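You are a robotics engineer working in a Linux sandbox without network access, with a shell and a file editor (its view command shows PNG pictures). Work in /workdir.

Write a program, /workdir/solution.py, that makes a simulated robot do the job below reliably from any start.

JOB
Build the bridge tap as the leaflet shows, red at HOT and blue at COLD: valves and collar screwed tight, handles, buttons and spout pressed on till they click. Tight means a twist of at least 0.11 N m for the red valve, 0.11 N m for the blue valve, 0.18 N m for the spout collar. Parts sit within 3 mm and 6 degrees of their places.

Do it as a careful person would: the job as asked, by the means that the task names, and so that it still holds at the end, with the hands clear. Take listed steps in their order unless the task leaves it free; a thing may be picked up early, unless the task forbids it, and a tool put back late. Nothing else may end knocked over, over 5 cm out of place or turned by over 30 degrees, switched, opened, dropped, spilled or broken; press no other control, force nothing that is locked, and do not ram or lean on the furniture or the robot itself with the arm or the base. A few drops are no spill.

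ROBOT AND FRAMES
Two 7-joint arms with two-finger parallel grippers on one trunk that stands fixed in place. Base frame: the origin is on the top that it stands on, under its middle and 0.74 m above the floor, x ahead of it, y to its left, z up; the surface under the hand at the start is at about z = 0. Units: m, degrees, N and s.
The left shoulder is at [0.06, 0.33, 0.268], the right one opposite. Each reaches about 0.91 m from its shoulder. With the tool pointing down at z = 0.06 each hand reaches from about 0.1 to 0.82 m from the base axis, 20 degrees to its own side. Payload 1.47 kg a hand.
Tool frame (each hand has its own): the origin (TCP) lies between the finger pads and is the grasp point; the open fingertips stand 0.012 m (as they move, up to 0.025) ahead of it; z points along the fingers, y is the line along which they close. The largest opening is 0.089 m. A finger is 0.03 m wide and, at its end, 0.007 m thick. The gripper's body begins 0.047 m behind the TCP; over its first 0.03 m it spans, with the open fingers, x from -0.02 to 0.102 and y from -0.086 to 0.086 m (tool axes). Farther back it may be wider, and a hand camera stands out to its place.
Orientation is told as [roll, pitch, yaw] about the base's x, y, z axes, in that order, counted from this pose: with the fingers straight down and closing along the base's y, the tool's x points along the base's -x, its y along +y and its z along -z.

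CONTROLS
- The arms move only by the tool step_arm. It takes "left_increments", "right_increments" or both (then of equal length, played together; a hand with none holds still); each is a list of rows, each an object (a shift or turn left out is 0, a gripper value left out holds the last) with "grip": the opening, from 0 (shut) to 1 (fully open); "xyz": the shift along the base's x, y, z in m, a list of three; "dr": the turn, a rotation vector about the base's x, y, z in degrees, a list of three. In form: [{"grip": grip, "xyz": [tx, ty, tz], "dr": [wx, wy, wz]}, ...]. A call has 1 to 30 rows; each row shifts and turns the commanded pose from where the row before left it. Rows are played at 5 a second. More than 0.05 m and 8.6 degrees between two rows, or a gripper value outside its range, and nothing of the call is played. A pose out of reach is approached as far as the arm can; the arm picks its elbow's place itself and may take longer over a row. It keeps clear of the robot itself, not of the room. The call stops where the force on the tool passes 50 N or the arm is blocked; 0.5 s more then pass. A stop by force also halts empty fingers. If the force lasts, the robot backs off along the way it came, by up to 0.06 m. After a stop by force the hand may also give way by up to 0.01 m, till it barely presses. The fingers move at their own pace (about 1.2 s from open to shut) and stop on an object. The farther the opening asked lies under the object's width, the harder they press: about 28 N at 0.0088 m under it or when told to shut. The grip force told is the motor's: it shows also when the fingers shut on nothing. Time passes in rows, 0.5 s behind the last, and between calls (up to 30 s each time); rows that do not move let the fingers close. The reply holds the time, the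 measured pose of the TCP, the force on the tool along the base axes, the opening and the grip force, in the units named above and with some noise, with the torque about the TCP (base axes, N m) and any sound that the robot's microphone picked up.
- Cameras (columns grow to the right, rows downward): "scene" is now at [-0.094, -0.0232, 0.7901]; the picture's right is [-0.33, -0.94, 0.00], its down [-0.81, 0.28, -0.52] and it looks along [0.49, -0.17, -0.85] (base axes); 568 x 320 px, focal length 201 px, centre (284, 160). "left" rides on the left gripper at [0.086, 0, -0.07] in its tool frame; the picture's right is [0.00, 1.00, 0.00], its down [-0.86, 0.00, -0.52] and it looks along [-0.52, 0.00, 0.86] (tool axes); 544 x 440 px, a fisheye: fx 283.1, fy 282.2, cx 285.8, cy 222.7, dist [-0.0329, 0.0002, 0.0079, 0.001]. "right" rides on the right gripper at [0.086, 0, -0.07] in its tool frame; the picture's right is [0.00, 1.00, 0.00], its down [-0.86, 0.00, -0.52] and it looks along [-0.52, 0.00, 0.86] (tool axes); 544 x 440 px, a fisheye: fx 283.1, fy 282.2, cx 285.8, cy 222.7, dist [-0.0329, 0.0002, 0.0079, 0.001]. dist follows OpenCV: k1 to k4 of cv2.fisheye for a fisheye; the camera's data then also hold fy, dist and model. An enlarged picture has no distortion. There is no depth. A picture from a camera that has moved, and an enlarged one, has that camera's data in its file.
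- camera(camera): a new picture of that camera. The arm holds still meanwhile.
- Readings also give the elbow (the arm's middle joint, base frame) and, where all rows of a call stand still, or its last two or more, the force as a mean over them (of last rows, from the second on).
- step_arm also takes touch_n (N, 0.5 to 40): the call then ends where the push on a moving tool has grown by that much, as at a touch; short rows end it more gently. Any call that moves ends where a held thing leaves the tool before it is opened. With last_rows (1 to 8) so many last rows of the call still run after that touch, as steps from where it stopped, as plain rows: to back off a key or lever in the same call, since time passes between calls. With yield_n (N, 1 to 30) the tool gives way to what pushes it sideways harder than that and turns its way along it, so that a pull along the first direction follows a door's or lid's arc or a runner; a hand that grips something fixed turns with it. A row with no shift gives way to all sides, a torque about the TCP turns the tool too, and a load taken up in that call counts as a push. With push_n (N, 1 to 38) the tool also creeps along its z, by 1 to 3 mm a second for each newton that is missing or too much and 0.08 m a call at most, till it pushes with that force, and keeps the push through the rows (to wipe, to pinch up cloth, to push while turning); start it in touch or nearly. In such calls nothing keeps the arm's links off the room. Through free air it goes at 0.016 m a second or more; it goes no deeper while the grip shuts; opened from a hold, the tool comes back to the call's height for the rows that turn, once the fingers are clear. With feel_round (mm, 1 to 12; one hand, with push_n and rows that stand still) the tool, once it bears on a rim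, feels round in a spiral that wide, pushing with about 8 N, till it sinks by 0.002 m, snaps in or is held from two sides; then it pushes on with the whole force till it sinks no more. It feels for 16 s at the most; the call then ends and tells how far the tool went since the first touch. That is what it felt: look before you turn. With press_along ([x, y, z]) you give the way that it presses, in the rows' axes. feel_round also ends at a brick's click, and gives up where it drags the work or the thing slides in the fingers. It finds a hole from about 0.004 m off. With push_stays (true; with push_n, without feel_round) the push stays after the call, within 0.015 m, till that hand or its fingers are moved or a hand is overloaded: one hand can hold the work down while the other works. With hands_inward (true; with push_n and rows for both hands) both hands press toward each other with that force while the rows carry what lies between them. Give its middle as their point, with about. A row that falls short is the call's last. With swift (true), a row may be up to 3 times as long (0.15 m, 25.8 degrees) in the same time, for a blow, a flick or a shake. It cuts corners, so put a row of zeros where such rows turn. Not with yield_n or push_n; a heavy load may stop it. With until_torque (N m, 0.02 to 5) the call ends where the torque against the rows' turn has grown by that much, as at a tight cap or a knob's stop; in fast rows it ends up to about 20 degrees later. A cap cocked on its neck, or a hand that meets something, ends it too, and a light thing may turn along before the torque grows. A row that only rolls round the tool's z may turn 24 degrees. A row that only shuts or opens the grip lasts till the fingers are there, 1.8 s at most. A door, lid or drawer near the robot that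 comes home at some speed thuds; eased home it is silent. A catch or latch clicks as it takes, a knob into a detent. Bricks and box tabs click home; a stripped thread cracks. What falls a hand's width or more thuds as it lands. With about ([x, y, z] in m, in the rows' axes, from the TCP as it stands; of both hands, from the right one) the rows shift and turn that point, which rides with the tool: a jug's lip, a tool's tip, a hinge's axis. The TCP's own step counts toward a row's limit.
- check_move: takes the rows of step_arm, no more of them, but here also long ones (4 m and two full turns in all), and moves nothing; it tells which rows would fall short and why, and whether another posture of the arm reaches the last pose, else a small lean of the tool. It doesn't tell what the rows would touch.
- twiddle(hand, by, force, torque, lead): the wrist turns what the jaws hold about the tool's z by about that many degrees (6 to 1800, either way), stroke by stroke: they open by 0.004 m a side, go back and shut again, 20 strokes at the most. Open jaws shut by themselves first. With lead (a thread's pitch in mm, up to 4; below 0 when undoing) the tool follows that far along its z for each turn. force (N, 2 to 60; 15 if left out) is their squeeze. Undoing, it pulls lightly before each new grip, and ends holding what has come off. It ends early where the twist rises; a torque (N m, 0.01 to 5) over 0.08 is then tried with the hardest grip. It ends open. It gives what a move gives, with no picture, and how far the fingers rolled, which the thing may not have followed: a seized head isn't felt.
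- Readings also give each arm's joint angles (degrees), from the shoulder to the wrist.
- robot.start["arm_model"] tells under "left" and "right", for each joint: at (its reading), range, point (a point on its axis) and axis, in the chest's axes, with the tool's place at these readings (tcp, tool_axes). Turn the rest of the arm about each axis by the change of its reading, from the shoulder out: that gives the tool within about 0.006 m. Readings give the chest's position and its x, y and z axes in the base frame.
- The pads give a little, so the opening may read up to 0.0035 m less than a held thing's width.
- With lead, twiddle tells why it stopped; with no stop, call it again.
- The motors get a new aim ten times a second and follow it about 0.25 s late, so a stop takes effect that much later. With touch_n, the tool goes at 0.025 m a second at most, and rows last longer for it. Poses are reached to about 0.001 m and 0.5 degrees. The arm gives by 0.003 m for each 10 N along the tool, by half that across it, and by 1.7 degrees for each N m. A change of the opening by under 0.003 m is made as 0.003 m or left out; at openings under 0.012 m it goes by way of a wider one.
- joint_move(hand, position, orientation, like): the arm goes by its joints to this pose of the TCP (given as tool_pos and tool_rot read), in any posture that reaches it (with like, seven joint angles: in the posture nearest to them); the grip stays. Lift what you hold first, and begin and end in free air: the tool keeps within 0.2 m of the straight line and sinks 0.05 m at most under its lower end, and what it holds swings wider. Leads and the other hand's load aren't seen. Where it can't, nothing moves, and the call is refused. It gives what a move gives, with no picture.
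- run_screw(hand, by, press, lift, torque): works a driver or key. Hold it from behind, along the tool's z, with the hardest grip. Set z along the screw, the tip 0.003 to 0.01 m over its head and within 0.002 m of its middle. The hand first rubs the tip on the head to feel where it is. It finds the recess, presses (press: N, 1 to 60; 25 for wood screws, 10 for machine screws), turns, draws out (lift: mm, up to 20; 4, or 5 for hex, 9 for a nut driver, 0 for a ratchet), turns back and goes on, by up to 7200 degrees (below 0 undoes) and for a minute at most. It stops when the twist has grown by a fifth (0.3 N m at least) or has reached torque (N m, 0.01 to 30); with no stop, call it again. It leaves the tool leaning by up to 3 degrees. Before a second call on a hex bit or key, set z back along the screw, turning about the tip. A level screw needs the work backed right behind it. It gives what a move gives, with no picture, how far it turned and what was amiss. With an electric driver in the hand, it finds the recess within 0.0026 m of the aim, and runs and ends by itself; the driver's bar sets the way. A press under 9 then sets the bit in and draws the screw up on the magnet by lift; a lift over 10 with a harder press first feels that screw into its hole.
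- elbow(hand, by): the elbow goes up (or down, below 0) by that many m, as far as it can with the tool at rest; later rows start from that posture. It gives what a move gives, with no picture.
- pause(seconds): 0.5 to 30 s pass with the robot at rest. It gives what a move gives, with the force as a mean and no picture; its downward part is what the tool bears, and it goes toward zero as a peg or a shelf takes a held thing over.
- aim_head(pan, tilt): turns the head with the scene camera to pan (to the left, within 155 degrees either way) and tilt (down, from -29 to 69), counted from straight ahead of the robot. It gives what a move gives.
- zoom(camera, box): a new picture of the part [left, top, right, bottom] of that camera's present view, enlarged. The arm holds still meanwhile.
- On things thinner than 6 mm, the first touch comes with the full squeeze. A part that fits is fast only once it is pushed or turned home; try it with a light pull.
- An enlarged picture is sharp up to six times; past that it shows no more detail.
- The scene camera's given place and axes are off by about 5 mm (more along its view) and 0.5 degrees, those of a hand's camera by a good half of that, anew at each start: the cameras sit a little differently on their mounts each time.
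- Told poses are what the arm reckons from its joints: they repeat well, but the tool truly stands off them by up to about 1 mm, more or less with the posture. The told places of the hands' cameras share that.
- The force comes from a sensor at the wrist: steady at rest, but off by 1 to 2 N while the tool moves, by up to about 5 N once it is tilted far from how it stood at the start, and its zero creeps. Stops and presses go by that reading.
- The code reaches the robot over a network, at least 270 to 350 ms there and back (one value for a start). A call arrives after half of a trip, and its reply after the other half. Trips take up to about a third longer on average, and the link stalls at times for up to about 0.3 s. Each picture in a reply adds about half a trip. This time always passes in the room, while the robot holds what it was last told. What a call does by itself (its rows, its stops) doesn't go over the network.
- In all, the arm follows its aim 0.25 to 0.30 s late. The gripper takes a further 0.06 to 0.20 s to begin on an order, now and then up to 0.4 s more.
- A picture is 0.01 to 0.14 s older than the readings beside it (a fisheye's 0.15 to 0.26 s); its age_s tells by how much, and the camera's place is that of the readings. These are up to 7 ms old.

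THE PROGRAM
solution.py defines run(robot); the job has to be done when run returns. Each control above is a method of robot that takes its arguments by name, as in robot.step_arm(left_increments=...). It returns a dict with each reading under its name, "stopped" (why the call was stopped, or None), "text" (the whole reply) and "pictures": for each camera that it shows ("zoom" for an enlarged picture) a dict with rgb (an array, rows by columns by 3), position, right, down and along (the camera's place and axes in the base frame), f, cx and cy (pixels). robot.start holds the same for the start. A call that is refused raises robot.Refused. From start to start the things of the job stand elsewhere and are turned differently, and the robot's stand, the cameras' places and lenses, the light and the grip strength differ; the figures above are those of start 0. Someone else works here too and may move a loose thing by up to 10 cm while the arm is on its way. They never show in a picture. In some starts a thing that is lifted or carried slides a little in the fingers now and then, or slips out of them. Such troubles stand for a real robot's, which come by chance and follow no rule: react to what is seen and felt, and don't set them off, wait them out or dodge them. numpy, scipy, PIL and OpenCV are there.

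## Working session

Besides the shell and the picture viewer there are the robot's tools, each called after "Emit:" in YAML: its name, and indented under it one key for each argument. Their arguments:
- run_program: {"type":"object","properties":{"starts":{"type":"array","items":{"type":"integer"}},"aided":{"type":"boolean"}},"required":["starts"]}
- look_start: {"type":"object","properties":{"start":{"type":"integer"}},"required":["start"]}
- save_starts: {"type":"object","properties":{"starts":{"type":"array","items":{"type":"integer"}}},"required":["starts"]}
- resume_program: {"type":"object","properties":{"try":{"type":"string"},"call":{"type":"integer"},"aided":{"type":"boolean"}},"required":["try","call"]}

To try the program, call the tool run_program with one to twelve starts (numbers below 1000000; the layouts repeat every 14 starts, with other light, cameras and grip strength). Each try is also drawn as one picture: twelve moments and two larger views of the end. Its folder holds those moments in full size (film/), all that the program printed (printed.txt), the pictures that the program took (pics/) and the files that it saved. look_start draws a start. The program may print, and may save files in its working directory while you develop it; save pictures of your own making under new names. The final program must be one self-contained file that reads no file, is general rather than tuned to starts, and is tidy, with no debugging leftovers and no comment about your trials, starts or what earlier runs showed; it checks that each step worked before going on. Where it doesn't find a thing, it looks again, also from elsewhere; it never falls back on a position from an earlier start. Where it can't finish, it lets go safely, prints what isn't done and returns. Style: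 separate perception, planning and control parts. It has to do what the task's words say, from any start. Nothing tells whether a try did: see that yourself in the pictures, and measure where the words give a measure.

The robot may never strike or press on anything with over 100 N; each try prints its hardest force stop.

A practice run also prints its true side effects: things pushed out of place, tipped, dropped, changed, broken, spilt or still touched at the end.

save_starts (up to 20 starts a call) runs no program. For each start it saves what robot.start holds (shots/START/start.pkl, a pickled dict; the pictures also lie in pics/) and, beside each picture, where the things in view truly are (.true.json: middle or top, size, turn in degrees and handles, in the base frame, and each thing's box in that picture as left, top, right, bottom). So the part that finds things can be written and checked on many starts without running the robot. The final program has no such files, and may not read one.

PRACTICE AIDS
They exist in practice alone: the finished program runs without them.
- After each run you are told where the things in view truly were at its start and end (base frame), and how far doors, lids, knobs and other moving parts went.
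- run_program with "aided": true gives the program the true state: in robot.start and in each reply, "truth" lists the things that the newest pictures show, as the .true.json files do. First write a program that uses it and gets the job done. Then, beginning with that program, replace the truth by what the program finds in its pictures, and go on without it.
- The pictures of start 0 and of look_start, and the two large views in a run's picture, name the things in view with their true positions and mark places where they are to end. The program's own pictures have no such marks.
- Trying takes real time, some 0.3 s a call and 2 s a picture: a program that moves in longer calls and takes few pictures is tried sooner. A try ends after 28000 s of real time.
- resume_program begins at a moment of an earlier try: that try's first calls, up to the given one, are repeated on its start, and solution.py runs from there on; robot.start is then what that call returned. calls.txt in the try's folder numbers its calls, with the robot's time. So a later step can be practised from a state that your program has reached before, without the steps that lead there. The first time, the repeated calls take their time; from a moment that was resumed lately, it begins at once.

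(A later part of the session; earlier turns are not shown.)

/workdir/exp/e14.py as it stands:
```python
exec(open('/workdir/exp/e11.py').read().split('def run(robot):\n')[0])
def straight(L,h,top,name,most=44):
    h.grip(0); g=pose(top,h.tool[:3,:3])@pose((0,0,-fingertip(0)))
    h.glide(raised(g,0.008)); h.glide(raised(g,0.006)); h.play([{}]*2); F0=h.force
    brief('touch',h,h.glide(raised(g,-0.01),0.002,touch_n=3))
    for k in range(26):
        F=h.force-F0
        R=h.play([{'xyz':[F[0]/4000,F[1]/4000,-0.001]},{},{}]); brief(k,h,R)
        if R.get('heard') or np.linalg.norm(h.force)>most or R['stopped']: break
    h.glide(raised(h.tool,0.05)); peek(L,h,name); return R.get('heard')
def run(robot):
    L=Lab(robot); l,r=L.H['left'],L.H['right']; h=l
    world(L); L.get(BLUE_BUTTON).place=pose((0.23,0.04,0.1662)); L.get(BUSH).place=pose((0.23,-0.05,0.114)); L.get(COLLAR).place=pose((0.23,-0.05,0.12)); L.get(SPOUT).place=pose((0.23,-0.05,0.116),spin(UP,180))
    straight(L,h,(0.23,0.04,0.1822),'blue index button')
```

```bash
cd /workdir && cat exp/lab.py t6.py t7.py t9.py mont.py; ls runs | tail -30; ls runs/021_start16; cat lay.py
```

```text
import builtins,pickle,time
_out=open('out.txt','w')
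def print(*a): builtins.print(*a,file=_out,flush=True)
np.set_printoptions(precision=4,suppress=True,linewidth=200)
KINDS={k.name:k for k in (TAP,LEAFLET,VALVE_BLOCK,SPOUT_BLOCK,RED_VALVE,BLUE_VALVE,SHROUD,HANDLE,RED_BUTTON,BLUE_BUTTON,BUSH,COLLAR,SPOUT)}
def from_truth(name,c,yaw,tilt=0):
    k=KINDS[name]; R=spin(UP,yaw)
    if 'valve' in name and k in (RED_VALVE,BLUE_VALVE):
        if tilt>45: R=R@spin((1,0,0),90)
        return Thing(k,pose(np.array(c)-R[:,2]*0.033,R))
    if k is SPOUT:
        R=spin(UP,yaw-90); return Thing(k,pose(np.array([c[0],c[1],0.006])-R[:,0]*0.053,R@spin((0,1,0),2)))
    if k is SPOUT_BLOCK: R=spin(UP,yaw-90)
    if k is LEAFLET: R=spin(UP,yaw+90)
    return Thing(k,pose([c[0],c[1],0],R))
START1=[('blue index button',(0.291,0.095,0.008),-177),('blue valve',(0.115,0.192,0.012),-179,90),('cross handle',(0.226,0.371,0.011),-83),('cross handle',(0.379,0.111,0.011),74),
 ('leaflet',(0.573,0.011,0.133),-81),('nylon bush',(0.535,-0.325,0.013),41),('red index button',(0.299,0.042,0.008),-1),('red valve',(0.113,0.092,0.012),-107,90),('spout block',(0.231,-0.453,0.02),-35),
 ('spout collar',(0.305,-0.199,0.013),147),('swan neck spout',(0.219,-0.471,0.092),-35),('valve block',(0.2,0.2,0.01),-90),('valve shroud',(0.108,-0.185,0.016),39),('valve shroud',(0.371,-0.097,0.016),42)]
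class Lab:
    def __init__(s,robot,arm_start=None):
        s.link=Link(robot); s.log=[]
        now=dict(robot.start); robot.start=pickle.load(open('/workdir/shots/1/start.pkl','rb')); s.link.readings=dict(robot.start)
        s.H={h:Hand(s.link,h) for h in HANDS}; s.link.readings.update(now); s.rng=np.random.default_rng(0)
        s.table=Table(pose((0.33,-0.05,0)),0.84,1.4); s.tap=Thing(TAP,pose((0.23,-0.05,0)))
        s.things=[s.tap]+[from_truth(*t) for t in START1]
    def get(s,kind,i=0): return [t for t in s.things if t.kind is kind][i]
    def space(s,h,gap=None,without=(),load=None):
        o=s.H['left' if h.side=='right' else 'right']
        return Space(h.arm,o.arm.spheres(o.joints,o.gap),s.table.blocks()+blocks_of([t for t in s.things if t not in without]),h.gap if gap is None else gap,load)
    def show(s,h,tag='',r=None):
        R=s.link.readings; T=h.tool
        print(tag,h.side[0],'t',R['t'],T[:3,3],R[h.side+'_tool_rot'],'F',h.force,'M',h.reading('moment'),'gap',h.gap,R[h.side+'_grasp_force'],'q',h.joints,'STOP' if R['stopped'] else '',R['stopped'] or '')
        if r is not None:
            print('    ',{k:v for k,v in r.items() if not k.startswith(('left_','right_','chest','head')) and k not in('text','pictures','t','stopped','truth','arm_model')}, '|', r['text'].split('\nt:')[0][:400] if not r['text'].startswith('t:') else '')
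    def travel(s,h,q,goal=None,**k):
        t=time.time(); route=s.space(h,**k).route(h.joints,q,s.rng); print('route',None if route is None else len(route),'%.1f s'%(time.time()-t))
        h.follow(route,goal); s.show(h,'travel'); print('   posture err',np.round(h.joints-q,1))
    def go(s,h,chains,**k):
        t=time.time(); Q,c=s.space(h,**k).postures(chains,h.joints); i=c.argmin(); print('go: feasible',np.isfinite(c).sum(),'of',len(c),'best',i,c[i],'%.1f s'%(time.time()-t))
        assert np.isfinite(c[i]); s.travel(h,Q[i],chains[i][0],**{a:b for a,b in k.items() if a!='without' or k.get('load') is not None}); return chains[i]
    def park(s,h):
        sg=np.sign(h.arm.shoulder[1]); s.go(h,[[pose(h.arm.shoulder*[1,1,0]+level(sg*70)*0.3+UP*0.4,spin(UP,sg*70)@TOOL_DOWN)]])
    def shot(s,h,tag,P,rad):
        v=h.look(np.array(P,float),rad); s.log.append(dict(tag=tag,hand=h.side,rgb=v.rgb,f=v.f,cx=v.centre[0]+.5,cy=v.centre[1]+.5,tool=v.camera@inverse(h.mount),mount=h.mount,gap=h.gap)); s.save(); return v
    def scene(s,tag,P,half=24):
        p=s.link.call('camera',camera='scene')['pictures']['scene'] if not hasattr(s,'sc') else s.sc; s.sc=p
        d=np.array(P)-p['position']; u=np.array([p['cx'],p['cy']])+p['f']*np.array([d@p['right'],d@p['down']])/(d@p['along'])
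        s.link.call('zoom',camera='scene',box=[int(u[0]-half*2),int(u[1]-half*1.1),int(u[0]+half*2),int(u[1]+half*1.1)])
    def save(s): pickle.dump(s.log,open('log.pkl','wb'))
    def watch(s,h,P,dist=0.2,els=(25,),pref=None):
        ch=[]
        for el in els:
            for az in range(0,360,20):
                a=-(level(az)*np.cos(np.radians(el))+UP*np.sin(np.radians(el)))
                ch.append([pose(np.array(P)-a*dist,axes_from(a,np.cross(UP,a)))@inverse(MOUNT)])
        return s.go(h,np.array(ch))
def grasp(tip_height,gap,az=0,tilt=0,x=0.0):
    """tool pose in the part frame: from the top, fingertips at this height"""
    return turned(UP,az)@pose(UP*tip_height,TOOL_DOWN@spin((0,1,0),tilt))@pose((x,0,-fingertip(gap)))
_call=Link.call
def _loud(self,name,**k):
    R=_call(self,name,**k)
    if R.get('heard'): print('   HEARD',R['heard'],'in',name,R.get('t'))
    return R
Link.call=_loud
from ds import *; from mont import mont; import time
S=load(); ims=[]; out={}
for n in (16,17,18,19,20,21,22,23,24,25,29):
    table,V=stations(S,n); V=V[:2]; TT=true_things(S,n); t=time.time(); E=[S.Evidence(v,table) for v in V]; known=[]; s=''
    for kind in (S.LEAFLET,S.TAP):
        c=sorted(S.sightings(E,kind,table,[]),key=lambda c:-c[0]); th=c[0][1]
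        if kind is S.TAP: th,hot=S.with_labels(V,th); s+=str(hot)
        th=S.refined(V,th,known,0.02 if kind is S.LEAFLET else 0.008); 
        R=[S.rate(e,th) for e in E]; known.append(th); [e.add(th) for e in E]
        s+=' %s g%s %s %.1f '%(kind.name,[round(x[0]*1e4) for x in c],th.place[:2,3].round(4),S.heading(th.place[:3,0]))+' '.join('(%.2f %.2f %.2f)'%(r.seen,r.colour,r.edges) for r in R)
        if kind is S.LEAFLET:
            tr=[x for x in TT if x.kind is kind][0]; d=S.difference(th.place,tr.place); s+=' err %s %.1f\n   '%((d[:2]*1000).round(),np.degrees(d[5]))
    print(n,s,'%.1fs'%(time.time()-t)); out[n]=[k.place for k in known]
    if n in (17,22): ims+=[draw(S,v,[k.screen for k in known]) for v in V]
mont(ims,'m.png',2,0.8); pickle.dump(out,open('fix.pkl','wb'))
from ds import *; from mont import mont; import time
S=load(); F=pickle.load(open('fix.pkl','rb')); rows=[]
for n in [int(a) for a in sys.argv[2:]]:
    table,V=stations(S,n); TT=true_things(S,n); t0=time.time(); out=[]
    for st,v in enumerate(V):
        fix=[S.Thing(S.LEAFLET,F[n][0]),S.Thing(S.TAP,F[n][1])]; E=S.Evidence(v,table,fix); W=[]
        for kinds_ in (S.BLOCKS,S.PARTS):
            W+=S.winners(E,[g for kind in kinds_ for g in S.sightings([E],kind,table,E.things)])
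        for th,r in W:
            d=[(np.linalg.norm(th.middle-t.middle),S.angle(th.place[:3,2],t.place[:3,2]),S.angle(th.place[:3,0],t.place[:3,0])) for t in TT if t.kind is th.kind]
            d=min(d) if d else (9,0,0); ok=d[0]<0.008 and d[1]<25
            rows.append(dict(n=n,st=st,kind=th.kind.name,place=th.place,d=d,r=vars(r),ok=ok,sure=r.sure))
            if not ok and d[0]<9: out.append('  %d WRONG %s d=%.0f a=%.0f/%.0f up=%.1f sure=%d '%(st,th.kind.name,d[0]*1000,d[1],d[2],th.place[2,2],r.sure)+' '.join('%.2f'%x for x in list(vars(r).values())[:5]))
        for t in TT:
            if t.kind is S.LEAFLET or any(th.kind is t.kind and np.linalg.norm(th.middle-t.middle)<0.02 for th,r in W): continue
            r=S.rate(S.Evidence(v,table,fix+[o for o in TT if o is not t and o.kind is not S.LEAFLET]),t)
            if r.seen>0.6: out.append('  %d MISS %s '%(st,t.kind.name)+' '.join('%.2f'%x for x in list(vars(r).values())[:5]))
    print(n,len(rows),'%.1fs'%(time.time()-t0)+'\n'+'\n'.join(out),flush=True)
pickle.dump(rows,open(sys.argv[1],'wb'))
from ds import *; from mont import mont
S=load(); R=pickle.load(open('r1.pkl','rb'))+pickle.load(open('r2.pkl','rb')); K=kinds(S); ims=[]; cache={}
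def crop(n,st,P,items=()):
    if n not in cache: cache.clear(); cache[n]=stations(S,n)
    v=cache[n][1][st]; c=np.clip(v.project(P),45,v.size-45).astype(int); im=draw(S,v,items,scale=3)[(c[1]-45)*3:(c[1]+45)*3,(c[0]-45)*3:(c[0]+45)*3].copy()
    cv2.putText(im,'%d/%d'%(n,st),(3,14),0,0.5,(0,255,255)); ims.append(im); return v,c
for n,st in ((18,1),(18,3),(19,0),(22,0),(22,1),(23,1),(23,3),(24,1),(24,3),(25,0)):
    t=[t for t in true_things(S,n) if t.kind is S.BUSH][0]; v,c=crop(n,st,t.middle)
    top=v.read(v.tones,v.project(S.apply(t.place,[0.0128*S.level(a)+S.UP*.025 for a in range(0,360,20)])))-v.ground
    ring=v.read(v.tones,v.project(S.apply(t.place,[0.035*S.level(a) for a in range(0,360,20)])))-v.ground
    print(n,st,np.median(top,0).round(2),np.median(ring,0).round(2))
for r in R:
    if not r['ok'] and r['d'][0]>0.05 and r['d'][0]<9: crop(r['n'],r['st'],r['place'][:3,3],[(K[r['kind']].shape,r['place'])])
mont(ims,'m.png',6)
import sys,cv2,numpy as np
def mont(files,out,cols=2,scale=1.0,label=True):
    ims=[cv2.imread(f) if isinstance(f,str) else f for f in files]
    ims=[cv2.resize(i,None,fx=scale,fy=scale,interpolation=cv2.INTER_CUBIC if scale>1 else cv2.INTER_AREA) for i in ims]
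    h=max(i.shape[0] for i in ims);w=max(i.shape[1] for i in ims)
    rows=(len(ims)+cols-1)//cols
    M=np.zeros((rows*h,cols*w,3),np.uint8)
    for k,i in enumerate(ims):
        y,x=k//cols*h,k%cols*w
        M[y:y+i.shape[0],x:x+i.shape[1]]=i
        if label and isinstance(files[k],str): cv2.putText(M,files[k].split('/')[-1],(x+3,y+12),0,0.4,(0,255,255),1)
    cv2.imwrite(out,M)
if __name__=='__main__':
    mont(sys.argv[4:],sys.argv[1],int(sys.argv[2]),float(sys.argv[3]))
005_start1
006_start1
007_start4
008_start1
009_start1
010_start1
011_start15
011_start29
011_start43
012_start29
013_start29
014_start29
015_start29
016_start29
017_start29
018_start29
019_start29
020_start29
021_start14
021_start16
021_start17
021_start18
021_start19
021_start20
021_start21
021_start22
021_start23
021_start24
021_start25
021_start29
calls.txt
film
film.png
log.pkl
pics
printed.txt
solution.py
import json,glob,pickle
for s in range(14):
    T={}
    for f in glob.glob(f'shots/{s}/pics/*.true.json'):
        for t in json.load(open(f))['things']:
            T[(t['name'],tuple(t.get('centre',t.get('top'))))]=t
    d=pickle.load(open(f'shots/{s}/start.pkl','rb'))
    print('---',s,d['left_tool_pos'],d['right_tool_pos'],d['head pan, tilt'],d['chest position'], d['pictures']['scene']['position'])
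    for k,t in sorted(T.items()):
        print('  ',k[0],k[1],t['size'],t['yaw'],t['tilt'],t['foot_top_z'],{a:b for a,b in t.items() if a not in('name','centre','size','yaw','tilt','foot_top_z','box')})
```

View /workdir/start0/pics/000_scene.png

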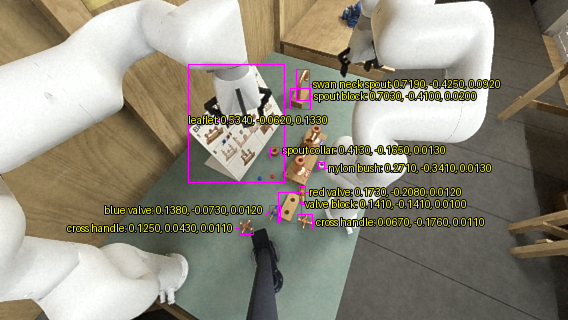

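```bash
cd /workdir && python3 lay.py 2>&1 | cut -c1-420 | head -60
```

```text
--- 0 [0.3153, -0.0556, 0.3779] [0.4348, -0.4909, 0.351] [-19.3, 58.7] [0.0001, 0.0, 0.268] [-0.094  -0.0232  0.7901]
   blue index button (0.303, -0.062, 0.008) [0.019, 0.019, 0.016] 56.0 0 [0.0, 0.016] {}
   blue valve (0.138, -0.073, 0.012) [0.028, 0.024, 0.066] -141.0 90 [0.0, 0.024] {}
   cross handle (0.067, -0.176, 0.011) [0.059, 0.059, 0.022] -37.0 0 [0.0, 0.022] {}
   cross handle (0.125, 0.043, 0.011) [0.059, 0.059, 0.022] -45.0 0 [0.0, 0.022] {}
   leaflet (0.534, -0.062, 0.133) [0.42, 0.193, 0.265] -47.0 0 [0.0, 0.265] {}
   nylon bush (0.271, -0.341, 0.013) [0.03, 0.03, 0.025] -16.0 0 [0.0, 0.025] {}
   red index button (0.294, -0.117, 0.008) [0.019, 0.019, 0.016] -53.0 0 [0.0, 0.016] {}
   red valve (0.173, -0.208, 0.012) [0.028, 0.024, 0.066] -105.0 90 [0.0, 0.024] {}
   spout block (0.703, -0.41, 0.02) [0.07, 0.12, 0.04] 45.0 0 [0.0, 0.04] {}
   spout collar (0.413, -0.165, 0.013) [0.042, 0.042, 0.025] -97.0 0 [0.0, 0.025] {}
   swan neck spout (0.719, -0.425, 0.092) [0.027, 0.126, 0.168] 45.0 2 [0.006, 0.179] {}
   valve block (0.141, -0.141, 0.01) [0.11, 0.05, 0.02] -45.0 0 [0.0, 0.02] {}
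   valve shroud (0.315, -0.503, 0.016) [0.037, 0.037, 0.031] 49.0 0 [0.0, 0.031] {}
   valve shroud (0.413, -0.673, 0.016) [0.037, 0.037, 0.031] -138.0 0 [0.0, 0.031] {}
--- 1 [0.3792, 0.0987, 0.3313] [0.3583, -0.2927, 0.3161] [-7.1, 63.1] [-0.0001, -0.0001, 0.268] [-0.0959 -0.008   0.7849]
   blue index button (0.291, 0.095, 0.008) [0.019, 0.019, 0.016] -177.0 0 [0.0, 0.016] {}
   blue valve (0.115, 0.192, 0.012) [0.028, 0.024, 0.066] -179.0 90 [0.0, 0.024] {}
   cross handle (0.226, 0.371, 0.011) [0.059, 0.059, 0.022] -83.0 0 [0.0, 0.022] {}
   cross handle (0.379, 0.111, 0.011) [0.059, 0.059, 0.022] 74.0 0 [0.0, 0.022] {}
   leaflet (0.573, 0.011, 0.133) [0.42, 0.193, 0.265] -81.0 0 [0.0, 0.265] {}
   nylon bush (0.535, -0.325, 0.013) [0.03, 0.03, 0.025] 41.0 0 [0.0, 0.025] {}
   red index button (0.299, 0.042, 0.008) [0.019, 0.019, 0.016] -1.0 0 [0.0, 0.016] {}
   red valve (0.113, 0.092, 0.012) [0.028, 0.024, 0.066] -107.0 90 [0.0, 0.024] {}
   spout block (0.231, -0.453, 0.02) [0.07, 0.12, 0.04] -35.0 0 [0.0, 0.04] {}
   spout collar (0.305, -0.199, 0.013) [0.042, 0.042, 0.025] 147.0 0 [0.0, 0.025] {}
   swan neck spout (0.219, -0.471, 0.092) [0.027, 0.126, 0.168] -35.0 2 [0.006, 0.179] {}
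   valve block (0.2, 0.2, 0.01) [0.11, 0.05, 0.02] -90.0 0 [0.0, 0.02] {}
   valve shroud (0.108, -0.185, 0.016) [0.037, 0.037, 0.031] 39.0 0 [0.0, 0.031] {}
   valve shroud (0.371, -0.097, 0.016) [0.037, 0.037, 0.031] 42.0 0 [0.0, 0.031] {}
--- 2 [0.3191, -0.0291, 0.3654] [0.3673, -0.5274, 0.3113] [-26.6, 62.3] [0.0001, -0.0, 0.2679] [-0.1013 -0.0295  0.7858]
   blue index button (0.28, -0.018, 0.008) [0.019, 0.019, 0.016] -91.0 0 [0.0, 0.016] {}
   blue valve (0.18, 0.077, 0.012) [0.028, 0.024, 0.066] 78.0 90 [0.0, 0.024] {}
   cross handle (0.203, 0.194, 0.011) [0.059, 0.059, 0.022] 30.0 0 [0.0, 0.022] {}
   cross handle (0.382, 0.031, 0.011) [0.059, 0.059, 0.022] 180.0 0 [0.0, 0.022] {}
   leaflet (0.57, -0.151, 0.133) [0.42, 0.193, 0.265] -92.0 0 [0.0, 0.265] {}
   nylon bush (0.188, -0.452, 0.013) [0.03, 0.03, 0.025] 63.0 0 [0.0, 0.025] {}
   red index button (0.396, -0.056, 0.008) [0.019, 0.019, 0.016] 78.0 0 [0.0, 0.016] {}
   red valve (0.12, 0.01, 0.012) [0.028, 0.024, 0.066] -49.0 90 [0.0, 0.024] {}
   spout block (0.309, -0.648, 0.02) [0.07, 0.12, 0.04] 29.0 0 [0.0, 0.04] {}
   spout collar (0.307, -0.355, 0.013) [0.042, 0.042, 0.025] -40.0 0 [0.0, 0.025] {}
   swan neck spout (0.32, -0.667, 0.092) [0.027, 0.126, 0.168] 29.0 2 [0.006, 0.179] {}
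   valve block (0.202, 0.005, 0.01) [0.11, 0.05, 0.02] -100.0 0 [0.0, 0.02] {}
   valve shroud (0.189, -0.573, 0.016) [0.037, 0.037, 0.031] 59.0 0 [0.0, 0.031] {}
   valve shroud (0.388, -0.447, 0.016) [0.037, 0.037, 0.031] 158.0 0 [0.0, 0.031] {}
--- 3 [0.318, -0.0391, 0.3711] [0.3561, -0.4109, 0.3891] [-14.9, 62.7] [-0.0001, 0.0001, 0.2681] [-0.0961 -0.017   0.7834]
   blue index button (0.213, -0.066, 0.008) [0.019, 0.019, 0.016] 149.0 0 [0.0, 0.016] {}
   blue valve (0.141, -0.056, 0.012) [0.028, 0.024, 0.066] 37.0 90 [0.0, 0.024] {}
   cross handle (0.028, -0.208, 0.011) [0.059, 0.059, 0.022] 84.0 0 [0.0, 0.022] {}
   cross handle (0.171, 0.032, 0.011) [0.059, 0.059, 0.022] 55.0 0 [0.0, 0.022] {}
   leaflet (0.575, -0.031, 0.133) [0.42, 0.193, 0.265] -28.0 0 [0.0, 0.265] {}
   nylon bush (0.421, -0.445, 0.013) [0.03, 0.03, 0.025] -55.0 0 [0.0, 0.025] {}
   red index button (0.314, -0.072, 0.008) [0.019, 0.019, 0.016] -61.0 0 [0.0, 0.016] {}
   red valve (0.223, -0.179, 0.012) [0.028, 0.024, 0.066] 111.0 90 [0.0, 0.024] {}
   spout collar (0.52, -0.412, 0.013) [0.042, 0.042, 0.025] -120.0 0 [0.0, 0.025] {}
   swan neck spout (0.618, -0.562, 0.092) [0.027, 0.126, 0.168] 23.0 2 [0.006, 0.179] {}
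   valve block (0.133, -0.108, 0.01) [0.11, 0.05, 0.02] -32.0 0 [0.0, 0.02] {}
   valve shroud (0.39, -0.142, 0.016) [0.037, 0.037, 0.031] -138.0 0 [0.0, 0.031] {}
   valve shroud (0.599, -0.341, 0.016) [0.037, 0.037, 0.031] 57.0 0 [0.0, 0.031] {}
--- 4 [0.354, 0.1674, 0.3882] [0.3743, -0.1163, 0.3795] [-5.8, 62.6] [0.0, 0.0001, 0.2679] [-0.0952 -0.0065  0.7855]
```

```bash
cd /workdir && cat exp/e9.py exp/e10.py exp/e11.py exp/e15.py; head -c 1800 runs/021_start16/printed.txt; head -20 runs/021_start16/calls.txt
```

```text
exec(open('/workdir/exp/e7.py').read().split('def run')[0]); exec(open('/workdir/exp/e5.py').read().split('def put_valve')[0])
def brief(tag,h,R):
    s=h.side; print(tag,R[s+'_tool_pos'],R[s+'_tool_rot'],R[s+'_contact_force'],R[s+'_moment'],R[s+'_finger_gap'],{a:v for a,v in R.items() if not a.startswith(('left','right','chest','head','stopped in')) and a not in('text','pictures','t','truth')})
def ramp(L,h,n,step=0.0007,limit=44):
    for k in range(n):
        R=h.play([{'xyz':[0,0,-step]},{},{}]); brief(k,h,R)
        if h.force[2]>limit or R['stopped']: break
def press(L,h,top,name):
    h.grip(0); g=pose(top,h.tool[:3,:3])@pose((0,0,-fingertip(0)))
    h.glide(raised(g,0.004)); brief('touch',h,h.glide(raised(g,-0.01),0.002,touch_n=3)); ramp(L,h,30,0.001); h.glide(raised(h.tool,0.05)); peek(L,h,name)
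def run(robot):
    L=Lab(robot); l,r=L.H['left'],L.H['right']; h=l
    red,blue=L.get(RED_VALVE),L.get(BLUE_VALVE)
    red.place=pose((0.23,0.04,0.095),spin(UP,-41)); blue.place=pose((0.23,-0.14,0.096),spin(UP,15))
    for kind,i,z,high,turns in ((SHROUD,1,0.115,0.058,range(0,360,15)),(HANDLE,1,0.147,0.035,range(0,360,90)),(RED_BUTTON,0,0.1634,0.03,range(0,360,15))):
        v=L.get(kind,i); seats=[pose((0.23,0.04,z),spin(UP,a)) for a in turns]
        h,G=pick(L,v,[l],seats,height=high); g,s=bring(L,h,v,G,seats,high)
        P=lambda: apply(h.tool@inverse(G),(0,0,0.005))
        exact(L,h,raised(g,high-0.008),1); L.shot(h,'above',P(),0.04)
        brief('in',h,h.glide(raised(g,-0.004),0.003,touch_n=4)); print('   part foot',(h.tool@inverse(G))[:3,3]); L.shot(h,'in',P(),0.04); peek(L,h,kind.name)
        if kind is HANDLE: ramp(L,h,14,limit=20); peek(L,h,kind.name)
        h.grip(kind.hold.width+0.012); peek(L,h,kind.name); h.glide(raised(h.tool,0.04)); L.shot(h,'after',s[:3,3]+UP*0.015,0.04)
        v.place=s; L.things.append(v)
        if kind is not SHROUD: press(L,h,s[:3,3]+UP*(0.034 if kind is HANDLE else 0.022),kind.name); L.shot(h,'after',s[:3,3]+UP*0.015,0.04)
exec(open('/workdir/exp/e9.py').read().split('def run(robot)')[0].replace("split('def run')","split('def run')"))
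def world(L):
    red,blue=L.get(RED_VALVE),L.get(BLUE_VALVE)
    red.place=pose((0.23,0.04,0.095),spin(UP,-41)); blue.place=pose((0.23,-0.14,0.096),spin(UP,15))
    L.get(SHROUD,1).place=pose((0.23,0.04,0.115)); L.get(HANDLE,1).place=pose((0.23,0.04,0.1498))
def put(L,h,kind,i,at,high,turns,sink=0.004):
    v=L.get(kind,i); seats=[pose(at,spin(UP,a)) for a in turns]
    h,G=pick(L,v,[h],seats,height=high); g,s=bring(L,h,v,G,seats,high)
    P=lambda: apply(h.tool@inverse(G),(0,0,0.005))
    exact(L,h,raised(g,high-0.008),1); L.shot(h,'above',P(),0.04)
    brief('in',h,h.glide(raised(g,-sink),0.003,touch_n=4)); print('   part foot',(h.tool@inverse(G))[:3,3]); L.shot(h,'in',P(),0.04); peek(L,h,kind.name)
    v.place=s; return v,G,s
def free(L,h,v):
    h.grip(v.kind.hold.width+0.012); peek(L,h,v.kind.name); h.glide(raised(h.tool,0.04)); L.shot(h,'after',v.middle,0.04); L.things.append(v)
def run(robot):
    L=Lab(robot); l,r=L.H['left'],L.H['right']; world(L)
    v,G,s=put(L,l,BLUE_BUTTON,0,(0.23,0.04,0.1675),0.03,range(0,360,15)); free(L,l,v)
    l.grip(0); g=pose((0.23,0.04,0.184),l.tool[:3,:3])@pose((0,0,-fingertip(0)))
    l.glide(raised(g,0.008)); brief('touch',l,l.glide(raised(g,-0.01),0.002,touch_n=3))
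    for n in (8,14,20,26,32,38):
        brief('push %d'%n,l,l.play([{}]*5,push_n=n))
    l.glide(raised(l.tool,0.05)); peek(L,l,'blue index button'); L.shot(l,'after',v.middle,0.04)
    L.park(l)
    v,G,s=put(L,r,BUSH,0,(0.23,-0.05,0.116),0.04,range(0,360,15)); ramp(L,r,5,0.001,15); free(L,r,v)
    v,G,s=put(L,r,COLLAR,0,(0.23,-0.05,0.123),0.04,range(0,360,15)); free(L,r,v)
exec(open('/workdir/exp/e10.py').read().split('def run(robot)')[0].replace("split('def run(robot)')","split('def '+'run(robot)')") if False else '')
exec(open('/workdir/exp/e9.py').read().split('def run(robot)')[0])
exec('def world'+open('/workdir/exp/e10.py').read().split('def world')[1].split('def run(robot)')[0])
def brief(tag,h,R):
    s=h.side; print(tag,R['t'],R[s+'_tool_pos'],R[s+'_tool_rot'],R[s+'_contact_force'],R[s+'_moment'],R[s+'_finger_gap'],(R['stopped'] or '')[:90])
def run(robot):
    L=Lab(robot); l,r=L.H['left'],L.H['right']; world(L); h=r
    L.get(BLUE_BUTTON).place=pose((0.23,0.04,0.1667)); L.get(BUSH).place=pose((0.23,-0.05,0.114)); v=L.get(COLLAR); v.place=pose((0.23,-0.05,0.124))
    ch=[]
    for a in range(0,360,20):
        g=v.place@grasp(0.010,0.042,a); ch.append([raised(g,0.04),g]+[g@turned(UP,t) for t in range(30,241,30)])
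    g=L.go(h,np.array(ch),gap=0.054,without=[v,L.get(BUSH)])[1]; h.grip(0.054)
    exact(L,h,g,2); done=False
    for k in range(8):
        brief('grip',h,h.grip(0.0))
        R=h.play([{'dr':[0,0,-20],'xyz':[0,0,-0.002*20/360]}]*12,until_torque=0.1); brief('turn',h,R); peek(L,h,'spout collar')
        if R['stopped']:
            for j in range(14):
                R=h.play([{'dr':[0,0,-4]}]); brief(' step',h,R)
                if abs(h.reading('moment')[2])>0.5: break
            done=True
        brief('open',h,h.grip(0.05)); peek(L,h,'spout collar')
        if done: break
        brief('back',h,h.play([{'dr':[0,0,24]}]*10))
    h.glide(raised(h.tool,0.06)); v.place=pose((0.23,-0.05,0.118)); L.shot(h,'after',v.middle,0.04)
    v=L.get(SPOUT); seats=[pose((0.23,-0.05,0.115),spin(UP,180))]
    sp=L.space(h,0.034,[v]); P=picks(sp,v); print('picks',len(P))
    Q,c=sp.postures(approach([v.place@G for _,G in P]),h.joints); Q2,c2=sp.postures(approach([seats[0]@G for _,G in P]),h.joints); print(c,c2,[p[0] for p in P])
    i=np.argmin(c+c2+[p[0] for p in P]); G=P[i][1]; print(G); g=v.place@G; h.grip(0.034)
    L.travel(h,Q[i],raised(g,HOVER)); h.play([{}]); L.shot(h,'pre',v.middle,0.09)
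    brief('down',h,h.glide(g,0.015,touch_n=10)); brief('grip',h,h.grip(0)); G=inverse(v.place)@h.tool; peek(L,h,SPOUT.name)
    brief('lift',h,h.glide(shifted(h.tool,v.place[:3,2]*0.06),0.01)); L.things.remove(v); peek(L,h,SPOUT.name); peek(L,h,'spout block')
    L.shot(h,'lifted',apply(h.tool@inverse(G),(0,0,0.03)),0.06)
    g,s=bring(L,h,v,G,seats,0.045); L.shot(h,'above',apply(h.tool@inverse(G),(0,0,0.01)),0.05); peek(L,h,SPOUT.name)
    L.scene('sp',(0.23,-0.05,0.18),20)
exec(open('/workdir/exp/e14.py').read().split('def run(robot):\n    L=Lab')[0])
def run(robot):
    L=Lab(robot); l,r=L.H['left'],L.H['right']; h=l
    world(L); L.get(BUSH).place=pose((0.23,-0.05,0.114)); L.get(COLLAR).place=pose((0.23,-0.05,0.12)); L.get(SPOUT).place=pose((0.23,-0.05,0.116),spin(UP,180))
    v=L.get(BLUE_BUTTON); v.place=pose((0.23,0.04,0.1666)); h.grip(0.031)
    g=L.go(h,approach([v.place@grasp(0.007,0.019,a) for a in range(0,360,20)]),gap=0.031,without=[v,L.get(HANDLE,1)])[-1]
    exact(L,h,g,2); h.grip(0); G=inverse(v.place)@h.tool; h.glide(raised(g,0.05)); L.things.remove(v)
    g,s=bring(L,h,v,G,[pose((0.38,0.2,0.001),spin(UP,a)) for a in range(0,360,30)],0.04); h.glide(g,0.01); h.grip(0.031); h.glide(raised(g,0.05)); v.place=s; L.things.append(v)
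    RED_BUTTON.hold=Hold(0.019, stretch((0, 6.5), (0, 13.5)), 4, 0.0015)
    v=L.get(RED_BUTTON); seats=[pose((0.23,0.04,0.1665),spin(UP,a)) for a in range(0,360,15)]
    hh=L.get(HANDLE,1); L.things.remove(hh); sp=L.space(h,0.031,[v]); print('picks without handle',len(picks(sp,v))); L.things.append(hh); sp=L.space(h,0.031,[v]); P=picks(sp,v); print('picks',len(P))
    Q,c=sp.postures(approach([v.place@G for _,G in P]),h.joints); i=np.argmin(c+[p[0] for p in P]); G=P[i][1]; print(G,c[i]); g=v.place@G
    L.travel(h,Q[i],raised(g,HOVER)); h.play([{}]); h.glide(g,0.015,touch_n=8); h.grip(0); G=inverse(v.place)@h.tool; h.glide(raised(g,0.05)); L.things.remove(v)
    g,s=bring(L,h,v,G,[pose((0.36,0.0,0.001),spin(UP,a)) for a in range(0,360,30)],0.04); h.glide(g,0.01); h.grip(0.031); h.glide(raised(g,0.05)); L.things.append(v)
    T=L.link.call('camera',camera='left')['truth']; T=T['things'] if isinstance(T,dict) else T
    c=[t['centre'] for t in T if t['name']==v.kind.name]; print(c); v.place=pose((c[0][0],c[0][1],0)) if c else s
    RED_BUTTON.hold=BUTTON_HOLD; grasps_of.cache_clear()
    v,G,s=put(L,l,RED_BUTTON,0,(0.23,0.04,0.1675),0.03,range(0,360,15))
    for n in (6,10,14,18,22,26):
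        R=h.play([{}]*5,push_n=n); brief('push %d'%n,h,R)
        if R.get('heard'): break
    peek(L,h,v.kind.name); h.glide(raised(h.tool,0.002)); free(L,l,v)
    if not R.get('heard'): straight(L,h,(0.23,0.04,0.1822),'red index button')
left 0.59 [ 47. -43.   0. 138.  -1.  54.   3.] [0.35 0.03 0.5 ] 2 0.9s
right 0.65 [-29. -38.  13. 129. -22.  79.  74.] [ 0.35 -0.53  0.5 ] 2 1.0s
left 0.49 [ 44. -31.  16. 125. -20.  69.  64.] [0.35 0.03 0.5 ] 2 0.8s
right 0.3 [-28.   7.   5.  81. -14. 120. 153.] [ 0.35 -0.53  0.5 ] 2 2.3s
1 3.5 s joint_move
2 5.9 s joint_move
3 6.9 s step_arm
4 7.2 s zoom
5 7.7 s zoom
6 8.2 s zoom
7 8.7 s zoom
8 9.9 s step_arm
9 10.9 s step_arm
10 11.2 s zoom
11 13.2 s step_arm
12 14.3 s step_arm
13 14.6 s zoom
14 16.4 s step_arm
15 17.4 s step_arm
16 17.7 s zoom
17 18.9 s step_arm
18 21.8 s joint_move
19 23.5 s joint_move
20 24.5 s step_arm
```

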